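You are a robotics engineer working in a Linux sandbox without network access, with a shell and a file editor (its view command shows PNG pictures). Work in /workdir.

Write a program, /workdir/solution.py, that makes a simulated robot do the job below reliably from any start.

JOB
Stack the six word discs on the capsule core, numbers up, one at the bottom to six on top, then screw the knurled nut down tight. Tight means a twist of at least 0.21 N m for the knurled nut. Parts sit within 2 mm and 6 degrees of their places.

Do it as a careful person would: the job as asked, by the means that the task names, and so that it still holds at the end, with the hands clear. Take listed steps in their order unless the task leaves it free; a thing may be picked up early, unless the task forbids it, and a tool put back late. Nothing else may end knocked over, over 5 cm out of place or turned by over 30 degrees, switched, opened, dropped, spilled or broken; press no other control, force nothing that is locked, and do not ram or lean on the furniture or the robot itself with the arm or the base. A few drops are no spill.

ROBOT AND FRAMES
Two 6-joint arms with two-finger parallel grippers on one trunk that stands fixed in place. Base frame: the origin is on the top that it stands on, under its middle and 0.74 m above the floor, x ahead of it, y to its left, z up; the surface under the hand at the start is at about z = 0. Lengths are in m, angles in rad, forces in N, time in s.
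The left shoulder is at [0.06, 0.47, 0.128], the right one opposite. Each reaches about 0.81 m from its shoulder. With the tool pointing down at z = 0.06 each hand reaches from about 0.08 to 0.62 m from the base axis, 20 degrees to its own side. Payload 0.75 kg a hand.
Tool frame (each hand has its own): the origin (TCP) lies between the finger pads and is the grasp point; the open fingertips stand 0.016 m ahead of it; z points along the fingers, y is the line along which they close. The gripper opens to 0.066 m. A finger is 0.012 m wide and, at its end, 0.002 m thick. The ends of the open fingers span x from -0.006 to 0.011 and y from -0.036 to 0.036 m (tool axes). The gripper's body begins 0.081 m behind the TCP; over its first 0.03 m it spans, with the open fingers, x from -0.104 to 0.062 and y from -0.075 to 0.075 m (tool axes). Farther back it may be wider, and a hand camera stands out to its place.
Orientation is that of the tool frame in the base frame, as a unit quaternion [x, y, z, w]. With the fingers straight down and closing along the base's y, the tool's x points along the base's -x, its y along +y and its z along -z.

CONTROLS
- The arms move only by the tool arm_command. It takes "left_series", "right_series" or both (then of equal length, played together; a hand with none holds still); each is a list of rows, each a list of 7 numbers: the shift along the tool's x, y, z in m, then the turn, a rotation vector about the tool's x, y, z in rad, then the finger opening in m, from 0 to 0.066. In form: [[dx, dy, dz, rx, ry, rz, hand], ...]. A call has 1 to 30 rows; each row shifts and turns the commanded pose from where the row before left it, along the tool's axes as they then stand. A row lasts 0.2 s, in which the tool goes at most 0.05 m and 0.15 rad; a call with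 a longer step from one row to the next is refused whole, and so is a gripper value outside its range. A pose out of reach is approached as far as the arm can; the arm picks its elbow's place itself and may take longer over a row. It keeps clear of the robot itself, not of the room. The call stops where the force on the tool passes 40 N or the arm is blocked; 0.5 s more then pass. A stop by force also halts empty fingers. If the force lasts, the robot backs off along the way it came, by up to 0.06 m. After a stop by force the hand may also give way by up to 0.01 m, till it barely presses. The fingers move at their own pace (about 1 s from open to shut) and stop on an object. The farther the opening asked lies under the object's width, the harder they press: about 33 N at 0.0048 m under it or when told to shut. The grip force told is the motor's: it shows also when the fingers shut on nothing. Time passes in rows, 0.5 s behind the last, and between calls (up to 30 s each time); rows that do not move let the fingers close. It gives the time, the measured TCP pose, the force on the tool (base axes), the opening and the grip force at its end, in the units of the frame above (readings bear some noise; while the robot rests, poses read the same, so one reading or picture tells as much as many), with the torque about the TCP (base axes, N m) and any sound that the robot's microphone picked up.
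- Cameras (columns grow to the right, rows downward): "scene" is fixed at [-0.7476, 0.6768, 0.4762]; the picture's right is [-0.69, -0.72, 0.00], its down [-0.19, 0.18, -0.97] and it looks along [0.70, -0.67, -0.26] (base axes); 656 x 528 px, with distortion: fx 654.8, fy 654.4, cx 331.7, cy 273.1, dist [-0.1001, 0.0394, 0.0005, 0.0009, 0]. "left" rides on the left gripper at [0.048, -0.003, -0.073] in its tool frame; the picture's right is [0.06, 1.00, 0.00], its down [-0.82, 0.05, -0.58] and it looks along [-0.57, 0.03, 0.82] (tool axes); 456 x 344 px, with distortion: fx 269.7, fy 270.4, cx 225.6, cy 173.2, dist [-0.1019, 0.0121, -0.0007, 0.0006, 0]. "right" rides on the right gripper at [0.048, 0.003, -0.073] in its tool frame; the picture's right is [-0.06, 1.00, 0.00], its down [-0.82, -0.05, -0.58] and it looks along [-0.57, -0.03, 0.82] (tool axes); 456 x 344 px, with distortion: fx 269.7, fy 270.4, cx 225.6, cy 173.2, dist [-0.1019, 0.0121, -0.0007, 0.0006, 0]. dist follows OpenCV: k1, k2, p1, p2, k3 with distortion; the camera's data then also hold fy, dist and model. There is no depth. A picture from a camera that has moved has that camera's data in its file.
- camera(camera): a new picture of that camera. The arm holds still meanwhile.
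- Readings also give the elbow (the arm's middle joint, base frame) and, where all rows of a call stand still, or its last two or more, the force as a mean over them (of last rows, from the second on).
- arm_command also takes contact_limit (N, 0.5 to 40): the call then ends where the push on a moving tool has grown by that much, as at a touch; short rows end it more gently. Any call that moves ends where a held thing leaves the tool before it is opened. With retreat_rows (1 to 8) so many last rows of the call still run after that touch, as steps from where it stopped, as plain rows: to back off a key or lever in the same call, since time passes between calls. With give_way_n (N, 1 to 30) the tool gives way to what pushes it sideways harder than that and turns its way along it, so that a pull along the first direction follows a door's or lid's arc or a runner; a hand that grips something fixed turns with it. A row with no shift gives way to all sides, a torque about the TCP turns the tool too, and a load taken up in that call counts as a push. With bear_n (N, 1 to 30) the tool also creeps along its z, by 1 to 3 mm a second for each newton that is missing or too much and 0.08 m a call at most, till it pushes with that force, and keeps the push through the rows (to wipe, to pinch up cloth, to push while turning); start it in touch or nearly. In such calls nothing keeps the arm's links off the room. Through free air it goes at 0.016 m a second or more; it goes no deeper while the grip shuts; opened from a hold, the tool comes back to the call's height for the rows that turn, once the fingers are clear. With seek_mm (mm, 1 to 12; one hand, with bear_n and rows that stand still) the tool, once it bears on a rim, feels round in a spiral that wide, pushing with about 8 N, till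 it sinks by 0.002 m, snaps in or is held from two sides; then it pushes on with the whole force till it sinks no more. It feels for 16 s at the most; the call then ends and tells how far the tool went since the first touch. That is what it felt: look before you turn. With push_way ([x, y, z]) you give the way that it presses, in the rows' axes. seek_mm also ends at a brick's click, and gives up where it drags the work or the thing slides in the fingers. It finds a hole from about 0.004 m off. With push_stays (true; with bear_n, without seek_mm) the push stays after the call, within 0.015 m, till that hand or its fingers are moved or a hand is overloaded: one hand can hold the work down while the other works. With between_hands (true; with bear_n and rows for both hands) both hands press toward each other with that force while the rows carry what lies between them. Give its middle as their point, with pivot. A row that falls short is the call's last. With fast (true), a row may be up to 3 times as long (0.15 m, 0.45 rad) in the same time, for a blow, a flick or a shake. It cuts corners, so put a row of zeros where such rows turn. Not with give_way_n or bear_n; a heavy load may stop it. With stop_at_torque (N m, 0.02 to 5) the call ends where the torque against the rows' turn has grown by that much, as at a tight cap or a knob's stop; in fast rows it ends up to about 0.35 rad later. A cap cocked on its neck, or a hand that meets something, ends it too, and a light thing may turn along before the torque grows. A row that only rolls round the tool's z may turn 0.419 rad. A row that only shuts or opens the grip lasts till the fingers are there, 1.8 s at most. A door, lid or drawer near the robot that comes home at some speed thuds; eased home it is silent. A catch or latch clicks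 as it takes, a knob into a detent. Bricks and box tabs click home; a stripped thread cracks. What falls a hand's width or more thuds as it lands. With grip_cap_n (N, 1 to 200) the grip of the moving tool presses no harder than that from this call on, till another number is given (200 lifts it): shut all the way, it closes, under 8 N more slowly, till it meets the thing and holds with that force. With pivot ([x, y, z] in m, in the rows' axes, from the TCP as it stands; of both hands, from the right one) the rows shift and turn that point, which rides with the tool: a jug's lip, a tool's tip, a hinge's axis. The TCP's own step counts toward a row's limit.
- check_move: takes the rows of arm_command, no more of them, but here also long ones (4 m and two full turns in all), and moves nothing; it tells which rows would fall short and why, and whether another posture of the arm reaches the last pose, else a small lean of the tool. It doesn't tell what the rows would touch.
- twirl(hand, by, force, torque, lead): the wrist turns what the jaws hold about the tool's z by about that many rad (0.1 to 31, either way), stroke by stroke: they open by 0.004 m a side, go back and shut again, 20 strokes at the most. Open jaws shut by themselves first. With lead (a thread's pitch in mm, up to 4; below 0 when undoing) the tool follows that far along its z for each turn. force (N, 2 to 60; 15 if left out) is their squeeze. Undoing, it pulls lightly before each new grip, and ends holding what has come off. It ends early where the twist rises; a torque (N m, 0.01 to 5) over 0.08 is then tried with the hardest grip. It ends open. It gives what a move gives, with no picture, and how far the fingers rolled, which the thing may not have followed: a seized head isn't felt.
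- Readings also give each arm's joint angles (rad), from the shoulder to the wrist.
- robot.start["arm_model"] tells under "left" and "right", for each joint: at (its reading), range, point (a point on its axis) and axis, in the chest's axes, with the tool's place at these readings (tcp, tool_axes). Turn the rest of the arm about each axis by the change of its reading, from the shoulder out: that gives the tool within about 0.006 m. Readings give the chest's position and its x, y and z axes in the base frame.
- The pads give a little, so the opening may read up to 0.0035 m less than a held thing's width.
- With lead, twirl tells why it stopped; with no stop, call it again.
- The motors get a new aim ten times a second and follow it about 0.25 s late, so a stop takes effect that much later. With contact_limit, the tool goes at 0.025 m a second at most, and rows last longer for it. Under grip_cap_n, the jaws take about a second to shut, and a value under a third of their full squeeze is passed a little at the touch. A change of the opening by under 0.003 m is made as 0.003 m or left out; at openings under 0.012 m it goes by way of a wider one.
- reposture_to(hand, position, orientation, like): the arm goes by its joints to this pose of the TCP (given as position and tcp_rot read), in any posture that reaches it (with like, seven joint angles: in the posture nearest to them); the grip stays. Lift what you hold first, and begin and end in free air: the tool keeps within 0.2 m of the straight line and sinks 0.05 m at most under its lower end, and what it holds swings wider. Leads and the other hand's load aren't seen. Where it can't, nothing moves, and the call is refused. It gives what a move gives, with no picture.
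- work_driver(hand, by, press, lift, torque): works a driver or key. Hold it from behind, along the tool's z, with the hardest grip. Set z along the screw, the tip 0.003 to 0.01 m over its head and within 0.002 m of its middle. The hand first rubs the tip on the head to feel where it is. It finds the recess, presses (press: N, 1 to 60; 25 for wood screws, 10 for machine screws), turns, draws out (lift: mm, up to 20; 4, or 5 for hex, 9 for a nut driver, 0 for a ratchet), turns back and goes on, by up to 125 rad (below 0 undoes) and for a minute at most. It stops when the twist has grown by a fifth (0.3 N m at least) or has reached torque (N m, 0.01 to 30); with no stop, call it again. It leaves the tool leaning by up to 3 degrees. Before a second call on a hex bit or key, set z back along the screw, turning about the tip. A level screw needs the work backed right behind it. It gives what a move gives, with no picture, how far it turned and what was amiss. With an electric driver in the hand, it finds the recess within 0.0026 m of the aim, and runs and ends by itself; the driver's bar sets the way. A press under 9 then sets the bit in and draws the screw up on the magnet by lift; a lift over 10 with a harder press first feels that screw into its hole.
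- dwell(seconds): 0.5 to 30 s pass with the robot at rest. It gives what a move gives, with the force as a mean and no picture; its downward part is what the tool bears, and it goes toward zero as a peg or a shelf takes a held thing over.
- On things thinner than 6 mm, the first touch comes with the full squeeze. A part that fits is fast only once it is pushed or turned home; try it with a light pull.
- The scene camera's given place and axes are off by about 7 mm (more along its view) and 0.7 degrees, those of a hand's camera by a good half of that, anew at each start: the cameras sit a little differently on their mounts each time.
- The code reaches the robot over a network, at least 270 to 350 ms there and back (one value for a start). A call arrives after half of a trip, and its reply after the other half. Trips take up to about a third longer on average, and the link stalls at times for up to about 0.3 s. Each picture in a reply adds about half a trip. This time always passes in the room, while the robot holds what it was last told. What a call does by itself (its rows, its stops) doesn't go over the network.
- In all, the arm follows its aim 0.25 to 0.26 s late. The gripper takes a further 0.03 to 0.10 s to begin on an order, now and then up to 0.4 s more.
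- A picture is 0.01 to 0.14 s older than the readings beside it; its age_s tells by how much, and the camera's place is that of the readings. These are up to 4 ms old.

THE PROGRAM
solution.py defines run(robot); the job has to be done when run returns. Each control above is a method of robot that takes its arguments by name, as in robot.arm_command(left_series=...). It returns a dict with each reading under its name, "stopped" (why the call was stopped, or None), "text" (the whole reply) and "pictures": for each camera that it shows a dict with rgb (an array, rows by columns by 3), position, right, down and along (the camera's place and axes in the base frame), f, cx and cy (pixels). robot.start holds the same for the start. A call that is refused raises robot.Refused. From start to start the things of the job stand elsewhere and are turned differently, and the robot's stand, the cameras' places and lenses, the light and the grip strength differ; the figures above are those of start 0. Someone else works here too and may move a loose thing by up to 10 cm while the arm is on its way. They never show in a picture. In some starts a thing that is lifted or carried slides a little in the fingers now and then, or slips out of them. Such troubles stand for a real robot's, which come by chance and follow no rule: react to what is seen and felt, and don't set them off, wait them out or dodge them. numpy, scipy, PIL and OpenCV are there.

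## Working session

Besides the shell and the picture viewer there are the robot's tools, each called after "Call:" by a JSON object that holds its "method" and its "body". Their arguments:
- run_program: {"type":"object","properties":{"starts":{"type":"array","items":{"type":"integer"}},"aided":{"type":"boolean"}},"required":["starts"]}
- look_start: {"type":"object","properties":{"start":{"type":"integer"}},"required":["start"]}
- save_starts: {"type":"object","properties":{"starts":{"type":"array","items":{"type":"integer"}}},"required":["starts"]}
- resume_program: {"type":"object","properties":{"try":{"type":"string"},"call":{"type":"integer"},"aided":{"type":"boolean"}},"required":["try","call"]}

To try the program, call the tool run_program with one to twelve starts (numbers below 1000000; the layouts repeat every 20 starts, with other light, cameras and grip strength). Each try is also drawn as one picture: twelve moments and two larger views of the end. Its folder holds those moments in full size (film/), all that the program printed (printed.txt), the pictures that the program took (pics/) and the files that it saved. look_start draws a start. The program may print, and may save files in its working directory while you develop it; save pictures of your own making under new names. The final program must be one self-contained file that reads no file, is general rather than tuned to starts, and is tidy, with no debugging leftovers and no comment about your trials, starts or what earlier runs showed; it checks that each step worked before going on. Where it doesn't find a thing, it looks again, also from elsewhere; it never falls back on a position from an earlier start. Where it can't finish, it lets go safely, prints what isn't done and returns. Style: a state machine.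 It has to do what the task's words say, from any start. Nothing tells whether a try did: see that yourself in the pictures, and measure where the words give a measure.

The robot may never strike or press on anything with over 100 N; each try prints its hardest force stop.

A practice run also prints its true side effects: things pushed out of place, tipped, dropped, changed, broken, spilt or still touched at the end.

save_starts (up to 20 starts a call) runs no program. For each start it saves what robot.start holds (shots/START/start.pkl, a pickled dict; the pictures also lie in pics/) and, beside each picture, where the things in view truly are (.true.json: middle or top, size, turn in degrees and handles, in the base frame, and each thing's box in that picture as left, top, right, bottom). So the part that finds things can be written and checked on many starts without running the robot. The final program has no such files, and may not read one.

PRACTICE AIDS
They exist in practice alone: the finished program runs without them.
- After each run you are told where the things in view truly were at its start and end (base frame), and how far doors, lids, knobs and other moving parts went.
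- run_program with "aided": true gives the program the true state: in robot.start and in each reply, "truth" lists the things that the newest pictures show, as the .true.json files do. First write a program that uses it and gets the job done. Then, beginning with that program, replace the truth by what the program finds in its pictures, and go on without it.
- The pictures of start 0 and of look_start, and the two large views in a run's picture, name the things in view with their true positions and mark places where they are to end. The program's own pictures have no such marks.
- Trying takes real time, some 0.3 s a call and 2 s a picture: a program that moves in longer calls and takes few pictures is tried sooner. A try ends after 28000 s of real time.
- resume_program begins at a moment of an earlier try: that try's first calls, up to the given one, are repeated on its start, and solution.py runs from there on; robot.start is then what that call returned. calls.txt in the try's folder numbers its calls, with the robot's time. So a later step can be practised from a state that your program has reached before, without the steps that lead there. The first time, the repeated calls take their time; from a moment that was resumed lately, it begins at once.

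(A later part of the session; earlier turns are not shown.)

```bash
cd /workdir && sed -n 1230,1560p solution.py
```

```text
        stance = taker.stance(np.pi / 2) @ turn(UP * -taker.outward * np.pi / 2)
        taker.opening = PICK_OPENING
        taker.turn_sideways(stance)
        taker.go(self.grasp(stance, hold, stance @ [0.04, 0, -0.105]))
        for locate, distance in ((find_offered, 0.05), (fit_offered, 0.04), (fit_offered, 0.035)):
            fit = locate(taker.look(), shape, self.target)
            if fit.support < LEAST_SUPPORT:
                raise Trouble("it does not show to the other hand")
            self.target = fit.pose
            stance = swing_onto(-stance[:, 2], self.target.axes[:, 2]) @ stance
            taker.go(self.grasp(stance, hold, -stance[:, 2] * distance), pace=0.015)
        self.take(taker, shape, stance, hold, -stance[:, 2])
        self.arm, self.lean, self.overturned = taker, 0.0, False
        self.held = taker.pose.relative(self.target)
        self.part_hands()
        taker.travel(taker.beside_meeting())
        self.track_held(taker.look())
        return State.SET_DOWN

    def part_hands(self):
        """Open the hand that has met the working one, and draw it away."""
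        for arm in self.arms:
            if arm is not self.arm and arm.sideways:
                arm.grip(WIDE_OPEN)
                arm.park()

    def track_target(self, picture, shape, search):
        fit = fit_part(picture, shape, self.target, picture.fingers, search, search, 0.05)
        if fit.support < LEAST_SUPPORT:
            raise Trouble("it does not show under the fingers")
        self.target = fit.pose

    def track_held(self, picture):
        """Measure how the part lies in the fingers; gives the solid that it fills."""
        fit = fit_held(picture, self.shape, self.arm.pose.carry(self.held))
        if not self.gripping() or fit.support < LEAST_SUPPORT:
            raise Trouble("it does not show between the fingers")
        self.held = self.arm.pose.relative(fit.pose)
        return fit.pose.place(self.shape.solid)

    def gripping(self):
        return self.arm.grips(self.shape)

    def carrying(self, underside):
        """The tool's pose that holds the part level, with the middle of its underside at this place."""
        stance = self.arm.stance(self.lean)
        axes = swing_onto(stance @ self.held.axes[:, 2], UP) @ stance
        return Pose(underside + UP * self.shape.height - axes @ self.held.position, axes)

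    def aim(self):
        """Where the part's underside is to meet the core's tip; each failed approach tries farther aside."""
        offset = self.arm.pose.axes @ (HELD_OFFSET * [1, self.arm.outward, 1])
        aside = turn(UP * 2.4 * self.approaches) @ [0.00015 * self.approaches, 0, 0]
        return self.holder.place(UP * CORE_TIP) + offset + aside

    def over_tip(self, height):
        return self.carrying(self.aim() + UP * height)

    def off_tip(self):
        """The way from the core's tip to the middle of the held part's underside."""
        return self.arm.pose.carry(self.held).place(-UP * self.shape.height) - self.aim()

    def placeable(self):
        """Whether the hand can hold the part level over the core; for the nut, with the tool upright."""
        hover = self.over_tip(0.01)
        return (slant(-hover.axes) < (0.06 if self.part == NUT else MOST_LEAN + 0.1)
                and self.arm.chain.stretch(hover) < LONGEST_STRETCH)

    def measure(self, search):
        """Measure the held part and the core's holder in one picture."""
        picture = self.arm.look()
        self.track_holder(picture, self.track_held(picture), search)

    def carry(self):
        self.approaches = 0
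        if self.overturned:
            return State.TURN_OVER
        if self.placeable():
            self.arm.travel(self.over_tip(0.026))
            self.measure(0.015)
        return State.ALIGN if self.placeable() else State.SET_DOWN

    def align(self):
        """Bring the part level to just above the tip, and see there how it lies to it."""
        self.arm.go(self.over_tip(0.022), self.over_tip(0.015), pace=0.008)
        for height in (0.013, 0.009) if self.part == NUT else (0.011, 0.006):
            self.lower_over_tip(height)
            self.measure(0.008)
        if np.linalg.norm(self.off_tip()[:2]) > 0.003:
            return self.realign("the hand does not keep it over the core")
        if slant(self.arm.pose.carry(self.held).axes) > 0.07:
            return self.realign("it hangs askew in the fingers")
        return State.SEAT_NUT if self.part == NUT else State.THREAD_DISC

    def realign(self, reason):
        self.approaches += 1
        if self.approaches >= MOST_APPROACHES or not self.placeable():
            raise Trouble(reason)
        return State.ALIGN

    def lower_over_tip(self, height):
        """Steer the part down until it is at this height over the tip, or touches."""
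        slack, guided = (0.0012, 0.002) if self.part == NUT else (0.0007, -0.0015)
        for count in range(40):
            miss = self.off_tip()
            if miss[2] < height or self.arm.force[2] > (TOUCH_FORCE if miss[2] < 0.0025 else PRESSING_FORCE):
                return
            entered = miss[2] < guided
            centred = np.hypot(miss[0], miss[1]) < slack + 0.15 * max(miss[2], 0) + 0.0001 * max(count - 15, 0)
            step = 0.0007 if -0.0015 < miss[2] < 0.002 else 0.0017
            self.arm.nudge(-miss * [1, 1, 0] * (not entered) - UP * step * (entered or centred))
        raise Trouble("the hand does not come to rest over the core")

    def thread_disc(self):
        """Slide the disc down the core and let go as low as the fingertips allow."""
        arm = self.arm
        self.lower_over_tip(-0.004)
        self.measure(0.004)
        miss = self.off_tip()
        if miss[2] > -0.003 or np.linalg.norm(miss[:2]) > 0.006 or slant(arm.pose.carry(self.held).axes) > 0.2:
            return self.realign("it catches on the core's tip")
        arm.nudge(UP * min(self.stack_top() + 0.006 - CORE_TIP, miss[2]) - miss, 3)
        self.release()
        return State.INSPECT

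    def release(self):
        self.held = None
        self.arm.grip(WIDE_OPEN)

    def set_down(self):
        """Lay the part on a free piece of the table, to take it anew."""
        self.tries += 1
        self.lay_down()
        return State.FIND_PART if self.tries < MOST_TRIES else State.FINISH

    def lay_down(self):
        """Choose a spot that is within reach, far from the other parts and seen to be bare, and let go on it."""
        arm, core, picture = self.arm, self.holder.position, self.arm.look()
        taken = [core] + self.places + [seen.pose.position for seen in self.sightings]
        spots = [np.array([x, y, core[2]]) for x in np.arange(0.12, 0.21, 0.02) for y in np.arange(-0.34, 0.35, 0.02)]
        for hand, lean in ((arm, self.lean), (self.arms[int(core[1] < 0)], 0.0)):
            spots = [spot for spot in spots
                     if hand.chain.stretch(Pose(spot + UP * 0.03, hand.stance(lean))) < EASY_STRETCH - 0.01]
        spot = max(spots, key=lambda spot: min(0.08, *(flat_distance(spot, other) for other in taken))
                   - 0.01 * flat_distance(spot, core)
                   - 0.05 * (crowding(picture, spot, 0.0) + crowding(picture, spot, np.pi / 2)))
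        arm.travel(self.carrying(spot + UP * 0.02))
        arm.go(self.carrying(spot + UP * 0.004), pace=0.006)
        arm.settle(self.carrying(spot).position, 0.01, 0.001)
        self.release()
        self.hints = [spot]

    # ------------------------------------------------------------ the nut

    def seat_nut(self):
        """Set the nut on the core's tip and start its thread. If it has not caught, it wanders as it turns.

        The core is loose in its socket and would come up with the nut, so the nut is not lifted again.
        """
        try:
            for attempt in range(MOST_SEATINGS):
                self.centre_on_tip()
                if attempt:
                    self.arm.feel_for_hole()
                    self.centre_on_tip()
                self.strokes, self.twists, start = 0, [], self.arm.angles[5]
                state = self.stroke()
                self.measure(0.008)
                if np.linalg.norm(self.off_tip()[:2]) < 0.0032 + 0.0004 * attempt:
                    return state
                self.arm.roll(start - self.arm.angles[5], 0.3, grip_cap_n=FULL_SQUEEZE)
            raise Trouble("its thread does not catch")
        finally:
            self.held = None

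    def centre_on_tip(self):
        for approach in range(MOST_APPROACHES):
            self.lower_over_tip(-0.003)
            self.measure(0.006)
            miss = self.off_tip() * [1, 1, 0]
            if np.linalg.norm(miss) < 0.0015 + 0.0003 * approach:
                return
            self.arm.nudge(UP * 0.001 - miss)
        raise Trouble("it does not sit on the core's tip")

    def stroke(self):
        """Turn the nut as far as the wrist goes, pressing on it while the thread starts."""
        self.strokes += 1
        press = {"bear_n": 3} if self.strokes <= 2 else {}
        stop = self.arm.roll(WRIST_SWING - self.arm.angles[5], 0.3, stop_at_torque=SEATING_TWIST,
                             grip_cap_n=LIGHT_SQUEEZE, **press)
        return State.TIGHTEN if stop else State.RUN_DOWN

    def run_down(self):
        if self.strokes >= MOST_STROKES:
            self.strokes = 0
            raise Trouble("it turns on without seating")
        self.regrip_nut(LIGHT_SQUEEZE)
        return self.stroke()

    def tighten(self):
        """Turn in small steps with the hardest grip, until the twist is there or the fingers wander.

        On the knurl the fingers slip and catch by turns, so a weak grip needs a longer way.
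        """
        arm = self.arm
        self.regrip_nut(FULL_SQUEEZE)
        start, readings, twist = arm.pose.position, [0.0], 0.0
        while len(readings) < 30 and twist < AIMED_TWIST and flat_distance(arm.pose.position, start) < 0.0025:
            stop = arm.roll(0.03, rest=2)
            readings.append(arm.moment[2] - WRIST_FRICTION)
            twist = max(twist, np.mean(readings[-2:]))
            if stop:
                break
        if twist < SEATING_TWIST:
            return State.RUN_DOWN
        self.twists.append(twist)
        if len(self.twists) % 4 and (len(self.twists) < 2 or max(self.twists) < AIMED_TWIST):
            return State.TIGHTEN
        self.release()
        return State.INSPECT

    def regrip_nut(self, squeeze):
        """Open, swing the wrist back, centre the fingers on the nut by sight and shut them."""
        arm, place = self.arm, self.arm.pose.position
        arm.grip(WIDE_OPEN)
        arm.settle(place, 0.005, 0.005)
        stop = arm.roll(-WRIST_SWING - arm.angles[5])
        if stop:
            raise Trouble(stop)
        nut = self.nut_on_core(arm.look())
        if nut is None:
            raise Trouble("it does not show on the core")
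        self.tops.append(nut.position[2] - self.holder.position[2])
        goal = np.r_[(nut.position - arm.pose.axes[:, 0] * 0.001)[:2], self.holder.position[2] + SCREWING_HEIGHT]
        if not (arm.settle(goal, 0.0012, 0.002) or arm.settle(goal, 0.002, 0.003)):
            raise Trouble("the fingers do not come to rest around it")
        arm.grip(0.0, grip_cap_n=squeeze)
        if not self.gripping():
            raise Trouble(f"the fingers shut to {arm.gap * 1000:.0f} mm")
        if squeeze == FULL_SQUEEZE and arm.gap > 2 * NUT_TOP.radius + 0.0002:
            raise Trouble("the fingers shut on the disc under it")

    def nut_on_core(self, picture):
        """The pose of the nut's top if the picture shows it on the core, else None."""
        top = self.holder.place(UP * (NUT_STARTED + NUT_SEATED) / 2)
        fit = fit_part(picture, NUT_TOP, upright(top), picture.fingers, 0.007, 0.008)
        if fit.support < LEAST_SUPPORT or read_face(picture, fit.pose, picture.fingers).printed:
            return None
        self.track_holder(picture, fit.pose.place(prism(DISC.radius, -0.02, 0.0)), 0.005)
        return fit.pose

    # ------------------------------------------------------------ checks and troubles

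    def inspect(self):
        """See what is on top of the core, and go on from there."""
        picture = self.view_core()
        if self.part == NUT:
            return self.inspect_nut(picture)
        top = self.holder.place(UP * (self.stack_top() + DISC.height))
        hidden = behind_shaft(picture, self.holder, self.stack_top() + DISC.height)
        fit = fit_part(picture, DISC, upright(top), hidden, 0.004, 0.012, 0.05)
        face = read_face(picture, fit.pose, hidden)
        if fit.support > LEAST_SUPPORT and face.printed and (disc_by_colour(face.colour) or GREY_DISC) == self.part:
            if fit.pose.position[2] > top[2] + 0.008:
                raise Trouble("it hangs high on the core")
            self.part, self.tries, self.hints, self.refuted, self.yaws = self.part + 1, 0, [], [], []
        else:
            self.note(picture)
        self.plumb(picture)
        return State.FIND_PART

    def inspect_nut(self, picture):
        nut = self.nut_on_core(picture)
        if nut is None:
            self.plumb(picture)
            self.note(picture)
            return State.FIND_PART
        self.done = max(self.twists, default=0.0) >= TIGHT_TWIST and min(self.tops[-3:]) < NUT_STARTED - 0.0025
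        self.tries += 1
        if self.tries >= MOST_TRIES or (self.done and max(self.twists) > TIGHT_TWIST + 0.03):
            return State.FINISH
        place = self.holder.place(UP * SCREWING_HEIGHT)
        self.arm.go(Pose(place + UP * 0.035, self.arm.stance()), Pose(place, self.arm.stance()), pace=0.01)
        return State.RUN_DOWN

    def recover(self):
        """Keep a part that is still in the fingers; otherwise let go and take stock."""
        if self.holder is None:
            return State.PREPARE
        self.part_hands()
        if self.held is not None and self.gripping():
            return State.CARRY if self.tries % 3 else State.SET_DOWN
        self.hints.insert(0, self.arm.pose.position)
        self.arm.grip(max(self.arm.opening, PICK_OPENING))
        self.arm.rise()
        self.release()
        return State.INSPECT

    def finish(self):
        """Let go of everything, draw the hand clear and tell what is left undone."""
        try:
            self.part_hands()
            if self.held is not None and self.gripping():
                self.lay_down()
            if self.arm:
                self.release()
                self.arm.park()
        except (Trouble, self.robot.Refused) as trouble:
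            print(f"The hand could not be drawn clear: {trouble}")
        if self.done:
            print(f"Done: six discs are stacked and the nut has taken a twist of about {max(self.twists):.2f} N m.")
        else:
            left = [f"stacking disc {disc}" for disc in range(self.part, NUT)] + ["screwing the knurled nut down tight"]
            print("Not done:", ", ".join(left))
        return State.END


def run(robot):
    Job(robot).run()
```

Call:
{"method": "run_program", "body": {"starts": [165,181,183,184,186,187,188,189,190,191,518,545]}}

```text
start 165: the program ran to its end; ended at 603 s after 405 calls; force stops 0; side effects: none; picture: runs/065_start165/film.png
truly, at the start (base frame, m): word disc middle [0.208, -0.022, 0.019], turned -44.0 degrees; word disc middle [0.29, -0.045, 0.019], turned -62.0 degrees; word disc middle [0.179, 0.03, 0.019], turned -53.0 degrees; word disc middle [0.231, 0.06, 0.019], turned -80.0 degrees; word disc middle [0.238, -0.074, 0.019], turned -35.0 degrees; word disc middle [0.26, 0.008, 0.019], turned -71.0 degrees; knurled nut middle [0.372, -0.236, 0.007], turned 162.0 degrees; disc stand middle [0.234, -0.007, 0.01], turned -60.0 degrees; capsule core middle [0.285, -0.15, 0.028], turned -90.0 degrees; capsule leaflet middle [0.525, -0.24, 0.133], turned -97.0 degrees
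truly, at the end (base frame, m): word disc middle [0.285, -0.15, 0.024], turned -48.0 degrees; word disc middle [0.285, -0.15, 0.026], turned -75.0 degrees; word disc middle [0.285, -0.15, 0.029], turned -59.0 degrees; word disc middle [0.285, -0.15, 0.032], turned -76.0 degrees; word disc middle [0.285, -0.15, 0.035], turned -44.0 degrees; word disc middle [0.285, -0.15, 0.038], turned -79.0 degrees; knurled nut middle [0.285, -0.15, 0.047], turned -138.0 degrees; capsule core middle [0.285, -0.15, 0.028], turned -92.0 degrees; capsule leaflet middle [0.525, -0.24, 0.133], turned -97.0 degrees; boxed capsule kit middle [0.573, -0.617, 0.066], turned -89.0 degrees; disc stand middle [0.234, -0.007, 0.01], turned -60.0 degrees
Done: six discs are stacked and the nut has taken a twist of about 0.30 N m.

start 181: the program ran to its end; ended at 742 s after 490 calls; force stops 0; side effects: none; picture: runs/065_start181/film.png
truly, at the start (base frame, m): word disc middle [0.22, 0.176, 0.019], turned -85.0 degrees; word disc middle [0.267, 0.105, 0.019], turned -103.0 degrees; word disc middle [0.231, 0.234, 0.019], turned -94.0 degrees; word disc middle [0.29, 0.223, 0.019], turned -121.0 degrees; word disc middle [0.208, 0.117, 0.019], turned -76.0 degrees; word disc middle [0.279, 0.164, 0.019], turned -112.0 degrees; knurled nut middle [0.269, -0.144, 0.007], turned 97.0 degrees; capsule core middle [0.285, -0.05, 0.028], turned -90.0 degrees; capsule leaflet middle [0.519, -0.158, 0.133], turned -82.0 degrees; disc stand middle [0.249, 0.17, 0.01], turned -101.0 degrees
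truly, at the end (base frame, m): word disc middle [0.285, -0.05, 0.024], turned -72.0 degrees; word disc middle [0.285, -0.05, 0.026], turned -106.0 degrees; word disc middle [0.285, -0.05, 0.029], turned -96.0 degrees; word disc middle [0.285, -0.05, 0.032], turned -126.0 degrees; word disc middle [0.285, -0.05, 0.035], turned -82.0 degrees; word disc middle [0.285, -0.05, 0.038], turned -118.0 degrees; knurled nut middle [0.285, -0.05, 0.047], turned 112.0 degrees; disc stand middle [0.249, 0.17, 0.01], turned -101.0 degrees; capsule leaflet middle [0.519, -0.158, 0.133], turned -82.0 degrees; capsule core middle [0.285, -0.05, 0.028], turned -92.0 degrees; boxed capsule kit middle [0.573, -0.517, 0.066], turned -89.0 degrees; boxed capsule kit middle [0.577, -0.52, 0.022], turned -90.0 degrees
THREAD_DISC, disc 2: it catches on the core's tip
Done: six discs are stacked and the nut has taken a twist of about 0.32 N m.

start 183: the program ran to its end; ended at 628 s after 415 calls; force stops 0; side effects: none; picture: runs/065_start183/film.png
truly, at the start (base frame, m): word disc middle [0.227, 0.238, 0.019], turned -56.0 degrees; word disc middle [0.302, 0.199, 0.019], turned -74.0 degrees; word disc middle [0.208, 0.295, 0.019], turned -65.0 degrees; word disc middle [0.265, 0.314, 0.019], turned -92.0 degrees; word disc middle [0.245, 0.181, 0.019], turned -47.0 degrees; word disc middle [0.284, 0.256, 0.019], turned -83.0 degrees; knurled nut middle [0.231, -0.139, 0.007], turned -151.0 degrees; boxed capsule kit middle [0.523, -0.417, 0.066], turned -89.0 degrees; boxed capsule kit middle [0.527, -0.42, 0.022], turned -90.0 degrees; boxed capsule kit middle [0.532, -0.543, 0.022], turned -88.0 degrees; disc stand middle [0.255, 0.247, 0.01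], turned -72.0 degrees; capsule leaflet middle [0.464, 0.116, 0.133], turned -86.0 degrees; capsule core middle [0.235, 0.05, 0.028], turned -90.0 degrees
truly, at the end (base frame, m): word disc middle [0.235, 0.05, 0.024], turned -49.0 degrees; word disc middle [0.235, 0.05, 0.026], turned -75.0 degrees; word disc middle [0.235, 0.05, 0.029], turned -70.0 degrees; word disc middle [0.235, 0.05, 0.032], turned -98.0 degrees; word disc middle [0.235, 0.05, 0.035], turned -49.0 degrees; word disc middle [0.235, 0.05, 0.038], turned -79.0 degrees; knurled nut middle [0.235, 0.05, 0.047], turned -101.0 degrees; disc stand middle [0.255, 0.247, 0.01], turned -72.0 degrees; boxed capsule kit middle [0.523, -0.417, 0.066], turned -89.0 degrees; boxed capsule kit middle [0.527, -0.42, 0.022], turned -90.0 degrees; capsule leaflet middle [0.464, 0.116, 0.133], turned -86.0 degrees; capsule core middle [0.235, 0.05, 0.028], turned -92.0 degrees; boxed capsule kit middle [0.532, -0.543, 0.022], turned -88.0 degrees
Done: six discs are stacked and the nut has taken a twist of about 0.26 N m.

start 184: the program ran to its end; ended at 673 s after 450 calls; force stops 0; side effects: none; picture: runs/065_start184/film.png
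truly, at the start (base frame, m): word disc middle [0.22, 0.106, 0.019], turned -72.0 degrees; word disc middle [0.281, 0.048, 0.019], turned -90.0 degrees; word disc middle [0.218, 0.166, 0.019], turned -81.0 degrees; word disc middle [0.278, 0.168, 0.019], turned -108.0 degrees; word disc middle [0.221, 0.046, 0.019], turned -63.0 degrees; word disc middle [0.28, 0.108, 0.019], turned -99.0 degrees; knurled nut middle [0.253, -0.286, 0.007], turned -116.0 degrees; capsule core middle [0.285, -0.1, 0.028], turned -90.0 degrees; capsule leaflet middle [0.508, -0.032, 0.133], turned -87.0 degrees; disc stand middle [0.25, 0.107, 0.01], turned -88.0 degrees
truly, at the end (base frame, m): word disc middle [0.285, -0.1, 0.024], turned -101.0 degrees; word disc middle [0.285, -0.1, 0.026], turned -113.0 degrees; word disc middle [0.285, -0.1, 0.029], turned -93.0 degrees; word disc middle [0.285, -0.1, 0.032], turned -154.0 degrees; word disc middle [0.285, -0.1, 0.035], turned -125.0 degrees; word disc middle [0.285, -0.1, 0.038], turned -175.0 degrees; knurled nut middle [0.285, -0.1, 0.047], turned -118.0 degrees; capsule core middle [0.285, -0.1, 0.028], turned -92.0 degrees; disc stand middle [0.25, 0.107, 0.01], turned -88.0 degrees; boxed capsule kit middle [0.573, -0.567, 0.066], turned -89.0 degrees; boxed capsule kit middle [0.577, -0.57, 0.022], turned -90.0 degrees
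PICK, the knurled nut: it does not show under the fingers
Done: six discs are stacked and the nut has taken a twist of about 0.30 N m.

start 186: the program ran to its end; ended at 595 s after 406 calls; force stops 0; side effects: none; picture: runs/065_start186/film.png
truly, at the start (base frame, m): word disc middle [0.196, 0.103, 0.019], turned -99.0 degrees; word disc middle [0.226, 0.024, 0.019], turned -117.0 degrees; word disc middle [0.221, 0.158, 0.019], turned -108.0 degrees; word disc middle [0.276, 0.133, 0.019], turned -135.0 degrees; word disc middle [0.171, 0.049, 0.019], turned -90.0 degrees; word disc middle [0.251, 0.078, 0.019], turned -126.0 degrees; knurled nut middle [0.19, -0.129, 0.007], turned 6.0 degrees; capsule core middle [0.285, -0.05, 0.028], turned -90.0 degrees; capsule leaflet middle [0.46, 0.061, 0.133], turned -87.0 degrees; disc stand middle [0.223, 0.091, 0.01], turned -115.0 degrees
truly, at the end (base frame, m): word disc middle [0.285, -0.05, 0.024], turned -117.0 degrees; word disc middle [0.285, -0.05, 0.026], turned -116.0 degrees; word disc middle [0.285, -0.05, 0.029], turned -109.0 degrees; word disc middle [0.285, -0.05, 0.032], turned -140.0 degrees; word disc middle [0.285, -0.05, 0.035], turned -92.0 degrees; word disc middle [0.285, -0.05, 0.038], turned -129.0 degrees; knurled nut middle [0.285, -0.05, 0.047], turned 68.0 degrees; disc stand middle [0.223, 0.091, 0.01], turned -114.0 degrees; capsule core middle [0.285, -0.05, 0.028], turned -92.0 degrees; boxed capsule kit middle [0.573, -0.517, 0.066], turned -89.0 degrees; capsule leaflet middle [0.46, 0.061, 0.133], turned -87.0 degrees; boxed capsule kit middle [0.577, -0.52, 0.022], turned -90.0 degrees
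Done: six discs are stacked and the nut has taken a twist of about 0.32 N m.

start 187: the program ran to its end; ended at 606 s after 378 calls; force stops 0; side effects: none; picture: runs/065_start187/film.png
truly, at the start (base frame, m): word disc middle [0.197, 0.117, 0.019], turned -67.0 degrees; word disc middle [0.264, 0.064, 0.019], turned -85.0 degrees; word disc middle [0.19, 0.177, 0.019], turned -76.0 degrees; word disc middle [0.249, 0.184, 0.019], turned -103.0 degrees; word disc middle [0.204, 0.057, 0.019], turned -58.0 degrees; word disc middle [0.257, 0.124, 0.019], turned -94.0 degrees; knurled nut middle [0.238, -0.355, 0.007], turned -22.0 degrees; capsule leaflet middle [0.484, -0.015, 0.133], turned -100.0 degrees; disc stand middle [0.227, 0.121, 0.01], turned -83.0 degrees; capsule core middle [0.235, -0.1, 0.028], turned -90.0 degrees
truly, at the end (base frame, m): word disc middle [0.235, -0.1, 0.024], turned -69.0 degrees; word disc middle [0.234, -0.1, 0.026], turned -88.0 degrees; word disc middle [0.235, -0.1, 0.029], turned -79.0 degrees; word disc middle [0.235, -0.1, 0.032], turned -109.0 degrees; word disc middle [0.235, -0.1, 0.035], turned -61.0 degrees; word disc middle [0.235, -0.1, 0.038], turned -101.0 degrees; knurled nut middle [0.235, -0.1, 0.047], turned 68.0 degrees; disc stand middle [0.227, 0.12, 0.01], turned -83.0 degrees; capsule core middle [0.235, -0.1, 0.028], turned -92.0 degrees; boxed capsule kit middle [0.523, -0.567, 0.066], turned -89.0 degrees; boxed capsule kit middle [0.527, -0.57, 0.022], turned -90.0 degrees
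Done: six discs are stacked and the nut has taken a twist of about 0.31 N m.

start 188: the program ran to its end; ended at 560 s after 352 calls; force stops 0; side effects: none; picture: runs/065_start188/film.png
truly, at the start (base frame, m): word disc middle [0.182, 0.178, 0.019], turned -92.0 degrees; word disc middle [0.22, 0.103, 0.019], turned -110.0 degrees; word disc middle [0.201, 0.235, 0.019], turned -101.0 degrees; word disc middle [0.258, 0.216, 0.019], turned -128.0 degrees; word disc middle [0.163, 0.122, 0.019], turned -83.0 degrees; word disc middle [0.239, 0.159, 0.019], turned -119.0 degrees; knurled nut middle [0.287, -0.267, 0.007], turned 88.0 degrees; capsule leaflet middle [0.446, 0.008, 0.133], turned -98.0 degrees; capsule core middle [0.235, -0.05, 0.028], turned -90.0 degrees; disc stand middle [0.211, 0.169, 0.01], turned -108.0 degrees
truly, at the end (base frame, m): word disc middle [0.235, -0.049, 0.024], turned -94.0 degrees; word disc middle [0.235, -0.049, 0.026], turned -111.0 degrees; word disc middle [0.235, -0.05, 0.029], turned -105.0 degrees; word disc middle [0.235, -0.049, 0.032], turned -134.0 degrees; word disc middle [0.235, -0.05, 0.035], turned -86.0 degrees; word disc middle [0.235, -0.05, 0.038], turned -124.0 degrees; knurled nut middle [0.235, -0.05, 0.047], turned -169.0 degrees; disc stand middle [0.211, 0.169, 0.01], turned -108.0 degrees; boxed capsule kit middle [0.523, -0.517, 0.066], turned -89.0 degrees; capsule core middle [0.235, -0.05, 0.028], turned -92.0 degrees; boxed capsule kit middle [0.532, -0.643, 0.022], turned -88.0 degrees; capsule leaflet middle [0.446, 0.008, 0.133], turned -98.0 degrees
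Done: six discs are stacked and the nut has taken a twist of about 0.30 N m.

start 189: the program ran to its end; ended at 632 s after 428 calls; force stops 0; side effects: none; picture: runs/065_start189/film.png
truly, at the start (base frame, m): word disc middle [0.213, 0.169, 0.019], turned -97.0 degrees; word disc middle [0.244, 0.09, 0.019], turned -115.0 degrees; word disc middle [0.236, 0.224, 0.019], turned -106.0 degrees; word disc middle [0.291, 0.2, 0.019], turned -133.0 degrees; word disc middle [0.189, 0.114, 0.019], turned -88.0 degrees; word disc middle [0.268, 0.145, 0.019], turned -124.0 degrees; knurled nut middle [0.258, -0.238, 0.007], turned -11.0 degrees; capsule core middle [0.335, -0.05, 0.028], turned -90.0 degrees; capsule leaflet middle [0.561, -0.092, 0.133], turned -87.0 degrees; disc stand middle [0.24, 0.157, 0.01], turned -113.0 degrees
truly, at the end (base frame, m): word disc middle [0.335, -0.05, 0.024], turned -99.0 degrees; word disc middle [0.335, -0.05, 0.026], turned -114.0 degrees; word disc middle [0.335, -0.05, 0.029], turned -105.0 degrees; word disc middle [0.335, -0.05, 0.032], turned -136.0 degrees; word disc middle [0.335, -0.05, 0.035], turned -92.0 degrees; word disc middle [0.335, -0.05, 0.038], turned -123.0 degrees; knurled nut middle [0.335, -0.05, 0.047], turned 47.0 degrees; disc stand middle [0.24, 0.157, 0.01], turned -113.0 degrees; capsule core middle [0.335, -0.05, 0.028], turned -92.0 degrees; boxed capsule kit middle [0.623, -0.517, 0.066], turned -89.0 degrees; capsule leaflet middle [0.561, -0.092, 0.133], turned -87.0 degrees
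Done: six discs are stacked and the nut has taken a twist of about 0.30 N m.

start 190: the program ran to its end; ended at 556 s after 367 calls; force stops 0; side effects: none; picture: runs/065_start190/film.png
truly, at the start (base frame, m): word disc middle [0.149, 0.109, 0.019], turned -58.0 degrees; word disc middle [0.223, 0.067, 0.019], turned -76.0 degrees; word disc middle [0.133, 0.166, 0.019], turned -67.0 degrees; word disc middle [0.19, 0.183, 0.019], turned -94.0 degrees; word disc middle [0.166, 0.051, 0.019], turned -49.0 degrees; word disc middle [0.207, 0.125, 0.019], turned -85.0 degrees; knurled nut middle [0.241, -0.335, 0.007], turned -27.0 degrees; capsule leaflet middle [0.429, -0.099, 0.133], turned -99.0 degrees; capsule core middle [0.235, -0.05, 0.028], turned -90.0 degrees; disc stand middle [0.178, 0.117, 0.01], turned -74.0 degrees
truly, at the end (base frame, m): word disc middle [0.234, -0.05, 0.024], turned -58.0 degrees; word disc middle [0.234, -0.05, 0.026], turned -78.0 degrees; word disc middle [0.234, -0.05, 0.029], turned -70.0 degrees; word disc middle [0.235, -0.05, 0.032], turned -96.0 degrees; word disc middle [0.235, -0.05, 0.035], turned -55.0 degrees; word disc middle [0.235, -0.05, 0.038], turned -85.0 degrees; knurled nut middle [0.235, -0.05, 0.047], turned -8.0 degrees; boxed capsule kit middle [0.523, -0.517, 0.066], turned -89.0 degrees; disc stand middle [0.178, 0.117, 0.01], turned -74.0 degrees; capsule leaflet middle [0.429, -0.099, 0.133], turned -99.0 degrees; boxed capsule kit middle [0.527, -0.52, 0.022], turned -90.0 degrees; capsule core middle [0.235, -0.05, 0.028], turned -92.0 degrees; boxed capsule kit middle [0.532, -0.643, 0.022], turned -88.0 degrees
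Done: six discs are stacked and the nut has taken a twist of about 0.31 N m.

start 191: the program ran to its end; ended at 682 s after 451 calls; force stops 0; side effects: none; picture: runs/065_start191/film.png
truly, at the start (base frame, m): word disc middle [0.211, 0.102, 0.019], turned -94.0 degrees; word disc middle [0.247, 0.025, 0.019], turned -112.0 degrees; word disc middle [0.232, 0.159, 0.019], turned -103.0 degrees; word disc middle [0.288, 0.138, 0.019], turned -130.0 degrees; word disc middle [0.19, 0.046, 0.019], turned -85.0 degrees; word disc middle [0.267, 0.082, 0.019], turned -121.0 degrees; knurled nut middle [0.355, -0.138, 0.007], turned 91.0 degrees; capsule core middle [0.335, -0.05, 0.028], turned -90.0 degrees; capsule leaflet middle [0.542, -0.072, 0.133], turned -78.0 degrees; disc stand middle [0.239, 0.092, 0.01], turned -110.0 degrees
truly, at the end (base frame, m): word disc middle [0.335, -0.05, 0.024], turned -96.0 degrees; word disc middle [0.335, -0.05, 0.026], turned -119.0 degrees; word disc middle [0.335, -0.05, 0.029], turned -112.0 degrees; word disc middle [0.335, -0.05, 0.032], turned -137.0 degrees; word disc middle [0.335, -0.05, 0.035], turned -102.0 degrees; word disc middle [0.335, -0.05, 0.038], turned -132.0 degrees; knurled nut middle [0.335, -0.05, 0.047], turned 150.0 degrees; disc stand middle [0.239, 0.092, 0.01], turned -110.0 degrees; capsule core middle [0.335, -0.05, 0.028], turned -92.0 degrees; boxed capsule kit middle [0.623, -0.517, 0.066], turned -89.0 degrees; capsule leaflet middle [0.542, -0.072, 0.133], turned -78.0 degrees
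Done: six discs are stacked and the nut has taken a twist of about 0.34 N m.

start 518: the program ran to its end; ended at 684 s after 487 calls; force stops 0; side effects: none; picture: runs/065_start518/film.png
truly, at the start (base frame, m): word disc middle [0.221, 0.053, 0.019], turned -93.0 degrees; word disc middle [0.258, -0.023, 0.019], turned -111.0 degrees; word disc middle [0.24, 0.11, 0.019], turned -102.0 degrees; word disc middle [0.297, 0.09, 0.019], turned -129.0 degrees; word disc middle [0.202, -0.004, 0.019], turned -84.0 degrees; word disc middle [0.278, 0.034, 0.019], turned -120.0 degrees; knurled nut middle [0.222, -0.153, 0.007], turned -108.0 degrees; capsule core middle [0.335, -0.15, 0.028], turned -90.0 degrees; disc stand middle [0.249, 0.043, 0.01], turned -109.0 degrees; capsule leaflet middle [0.571, -0.2, 0.133], turned -102.0 degrees
truly, at the end (base frame, m): word disc middle [0.335, -0.15, 0.024], turned -96.0 degrees; word disc middle [0.335, -0.149, 0.026], turned -114.0 degrees; word disc middle [0.335, -0.149, 0.029], turned -102.0 degrees; word disc middle [0.335, -0.15, 0.032], turned -139.0 degrees; word disc middle [0.335, -0.15, 0.035], turned -92.0 degrees; word disc middle [0.335, -0.15, 0.038], turned -138.0 degrees; knurled nut middle [0.335, -0.15, 0.047], turned -45.0 degrees; capsule core middle [0.335, -0.15, 0.028], turned -92.0 degrees; capsule leaflet middle [0.571, -0.2, 0.133], turned -102.0 degrees; disc stand middle [0.249, 0.042, 0.01], turned -109.0 degrees
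PICK, disc 3: it does not show where it was seen before
Done: six discs are stacked and the nut has taken a twist of about 0.31 N m.

start 545: the program ran to its end; ended at 614 s after 414 calls; force stops 0; side effects: none; picture: runs/065_start545/film.png
truly, at the start (base frame, m): word disc middle [0.208, -0.022, 0.019], turned -44.0 degrees; word disc middle [0.29, -0.044, 0.019], turned -62.0 degrees; word disc middle [0.178, 0.03, 0.019], turned -53.0 degrees; word disc middle [0.231, 0.06, 0.019], turned -80.0 degrees; word disc middle [0.238, -0.074, 0.019], turned -35.0 degrees; word disc middle [0.26, 0.008, 0.019], turned -71.0 degrees; knurled nut middle [0.372, -0.236, 0.007], turned 162.0 degrees; disc stand middle [0.234, -0.007, 0.01], turned -60.0 degrees; capsule core middle [0.285, -0.15, 0.028], turned -90.0 degrees; capsule leaflet middle [0.526, -0.24, 0.133], turned -97.0 degrees; boxed capsule kit middle [0.573, -0.617, 0.066], turned -89.0 degrees
truly, at the end (base frame, m): word disc middle [0.285, -0.15, 0.024], turned -54.0 degrees; word disc middle [0.285, -0.15, 0.026], turned -68.0 degrees; word disc middle [0.285, -0.15, 0.029], turned -54.0 degrees; word disc middle [0.285, -0.15, 0.032], turned -76.0 degrees; word disc middle [0.285, -0.15, 0.035], turned -40.0 degrees; word disc middle [0.285, -0.15, 0.038], turned -77.0 degrees; knurled nut middle [0.285, -0.15, 0.047], turned -134.0 degrees; capsule core middle [0.285, -0.15, 0.028], turned -92.0 degrees; capsule leaflet middle [0.526, -0.24, 0.133], turned -97.0 degrees; boxed capsule kit middle [0.573, -0.617, 0.066], turned -89.0 degrees; disc stand middle [0.233, -0.008, 0.01], turned -60.0 degrees
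Done: six discs are stacked and the nut has taken a twist of about 0.30 N m.
```

```bash
cd /workdir && cmp solution.py runs/065_start545/solution.py && cmp solution.py runs/064_start172/solution.py && echo same
head -c 600 runs/065_start181/calls.txt; echo
for d in runs/064_* runs/065_*; do echo "$d: left-tool $(grep -ci 'left the tool' $d/calls.txt) thud $(grep -ci 'thud' $d/calls.txt) crack $(grep -ci 'crack' $d/calls.txt) blocked $(grep -ci 'blocked' $d/calls.txt)"; done
grep -n -i -E 'open\(|imwrite|pickle|truth|np\.load|np\.save|start [0-9]|trial|debug' solution.py
python - <<'E'
import glob, cv2, numpy as np
tiles=[]
for d in sorted(glob.glob('runs/065_*')):
    ps=sorted(glob.glob(d+'/pics/*.png'), key=lambda p:int(p.split('/')[-1].split('_')[0]))
    im=cv2.imread(ps[-1]); im=cv2.resize(im,(456,344))
    cv2.putText(im,d.split('_')[-1],(5,20),0,0.7,(0,0,255),2); tiles.append(im)
cv2.imwrite('dev/last_views_065.png',np.vstack([np.hstack(tiles[i:i+4]) for i in range(0,12,4)]))
E
```

```text
same
1 0.3 s camera
2 0.8 s camera
3 2.8 s arm_command
4 7.0 s arm_command
5 9.3 s arm_command
6 13.4 s arm_command
7 13.8 s camera
8 14.5 s camera
9 18.0 s arm_command
10 20.4 s arm_command
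11 20.9 s camera
12 23.8 s arm_command
13 24.2 s camera
14 28.6 s arm_command
15 29.0 s camera
16 31.6 s arm_command
17 32.0 s camera
18 36.9 s arm_command
19 37.3 s camera
20 41.1 s arm_command
21 41.5 s camera
22 43.4 s arm_command
23 44.4 s arm_command
24 44.7 s camera
25 46.0 s arm_command
26 47.4 s arm_command
27 47.8 s camera
28 52.9 s arm_command
29 53.3 s camera
30 55.6 s arm_command
31 56.7 s arm_comma
runs/064_start172: left-tool 0 thud 0 crack 0 blocked 0
runs/064_start173: left-tool 0 thud 0 crack 0 blocked 0
runs/064_start174: left-tool 0 thud 0 crack 0 blocked 0
runs/064_start175: left-tool 0 thud 0 crack 0 blocked 0
runs/064_start176: left-tool 0 thud 0 crack 0 blocked 0
runs/064_start177: left-tool 0 thud 0 crack 0 blocked 0
runs/064_start179: left-tool 0 thud 0 crack 0 blocked 0
runs/064_start180: left-tool 0 thud 0 crack 0 blocked 0
runs/064_start502: left-tool 0 thud 0 crack 0 blocked 0
runs/064_start505: left-tool 0 thud 0 crack 0 blocked 0
runs/064_start513: left-tool 0 thud 0 crack 0 blocked 0
runs/064_start525: left-tool 0 thud 0 crack 0 blocked 0
runs/065_start165: left-tool 0 thud 0 crack 0 blocked 0
runs/065_start181: left-tool 0 thud 0 crack 0 blocked 0
runs/065_start183: left-tool 0 thud 0 crack 0 blocked 0
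runs/065_start184: left-tool 0 thud 0 crack 0 blocked 0
runs/065_start186: left-tool 0 thud 0 crack 0 blocked 0
runs/065_start187: left-tool 0 thud 0 crack 0 blocked 0
runs/065_start188: left-tool 0 thud 0 crack 0 blocked 0
runs/065_start189: left-tool 0 thud 0 crack 0 blocked 0
runs/065_start190: left-tool 0 thud 0 crack 0 blocked 0
runs/065_start191: left-tool 0 thud 0 crack 0 blocked 0
runs/065_start518: left-tool 0 thud 0 crack 0 blocked 0
runs/065_start545: left-tool 0 thud 0 crack 0 blocked 0
```

View /workdir/dev/last_views_065.png

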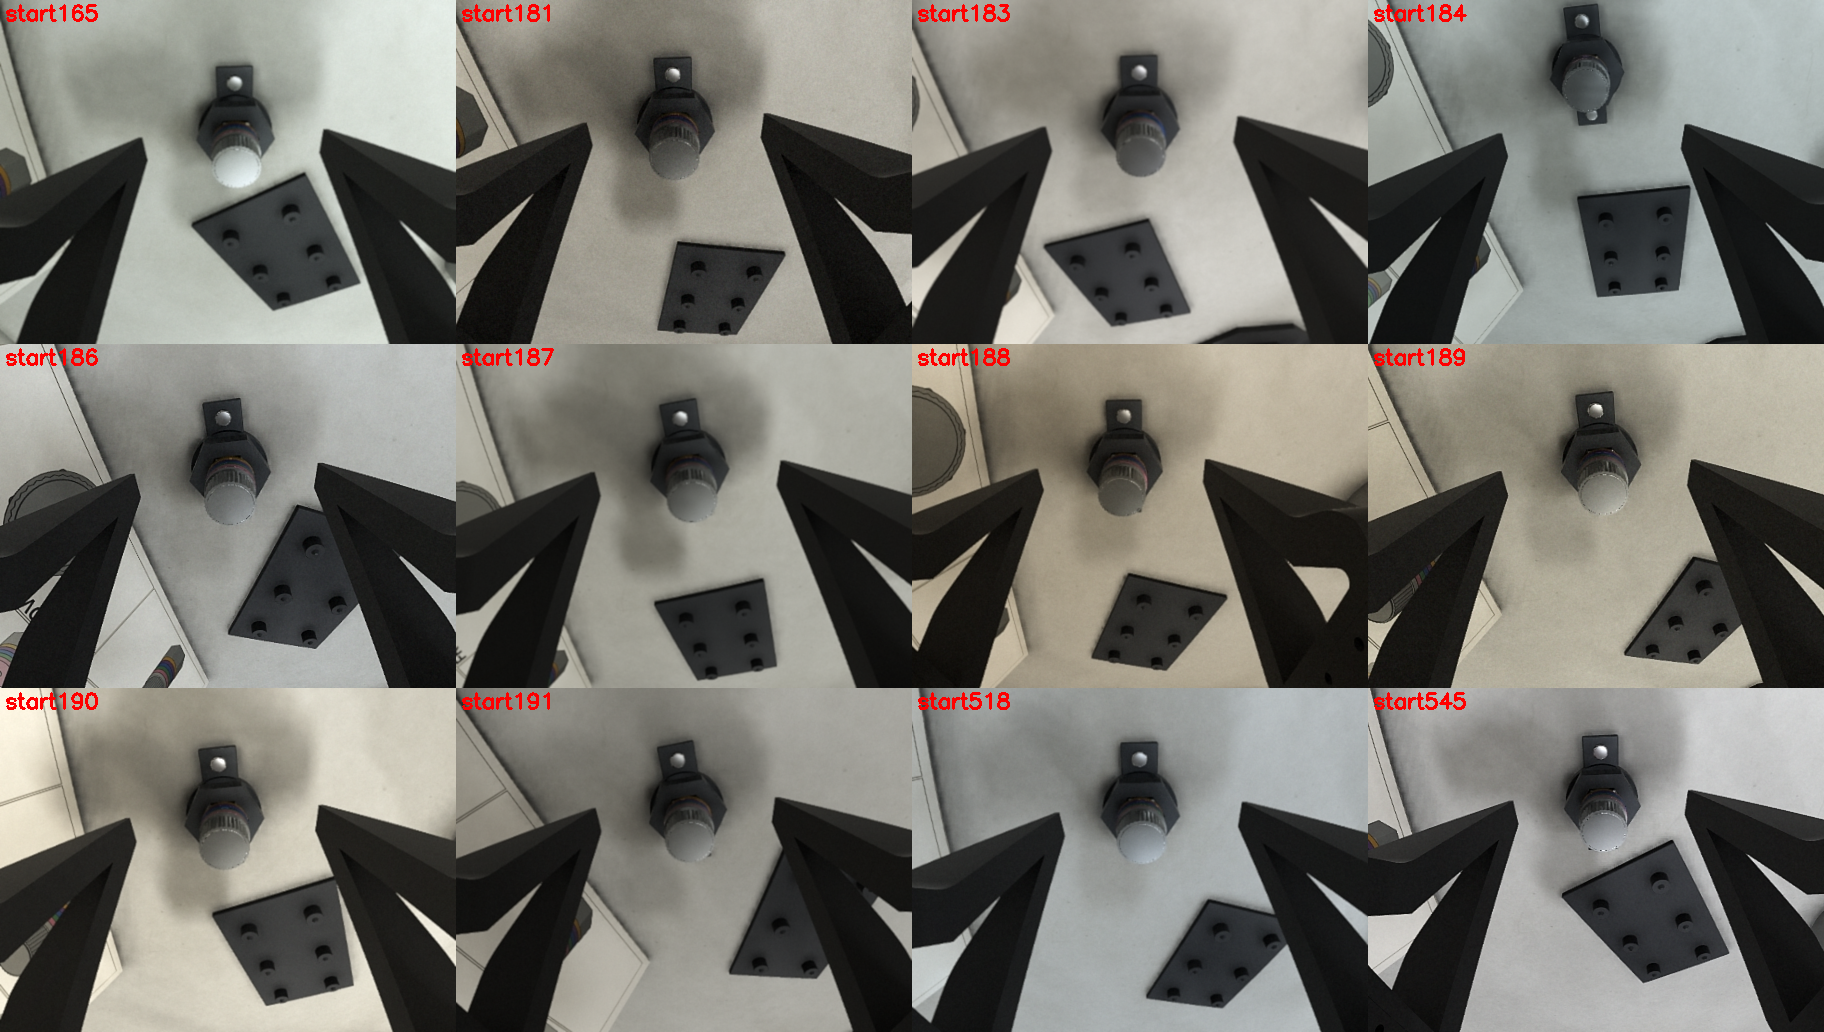

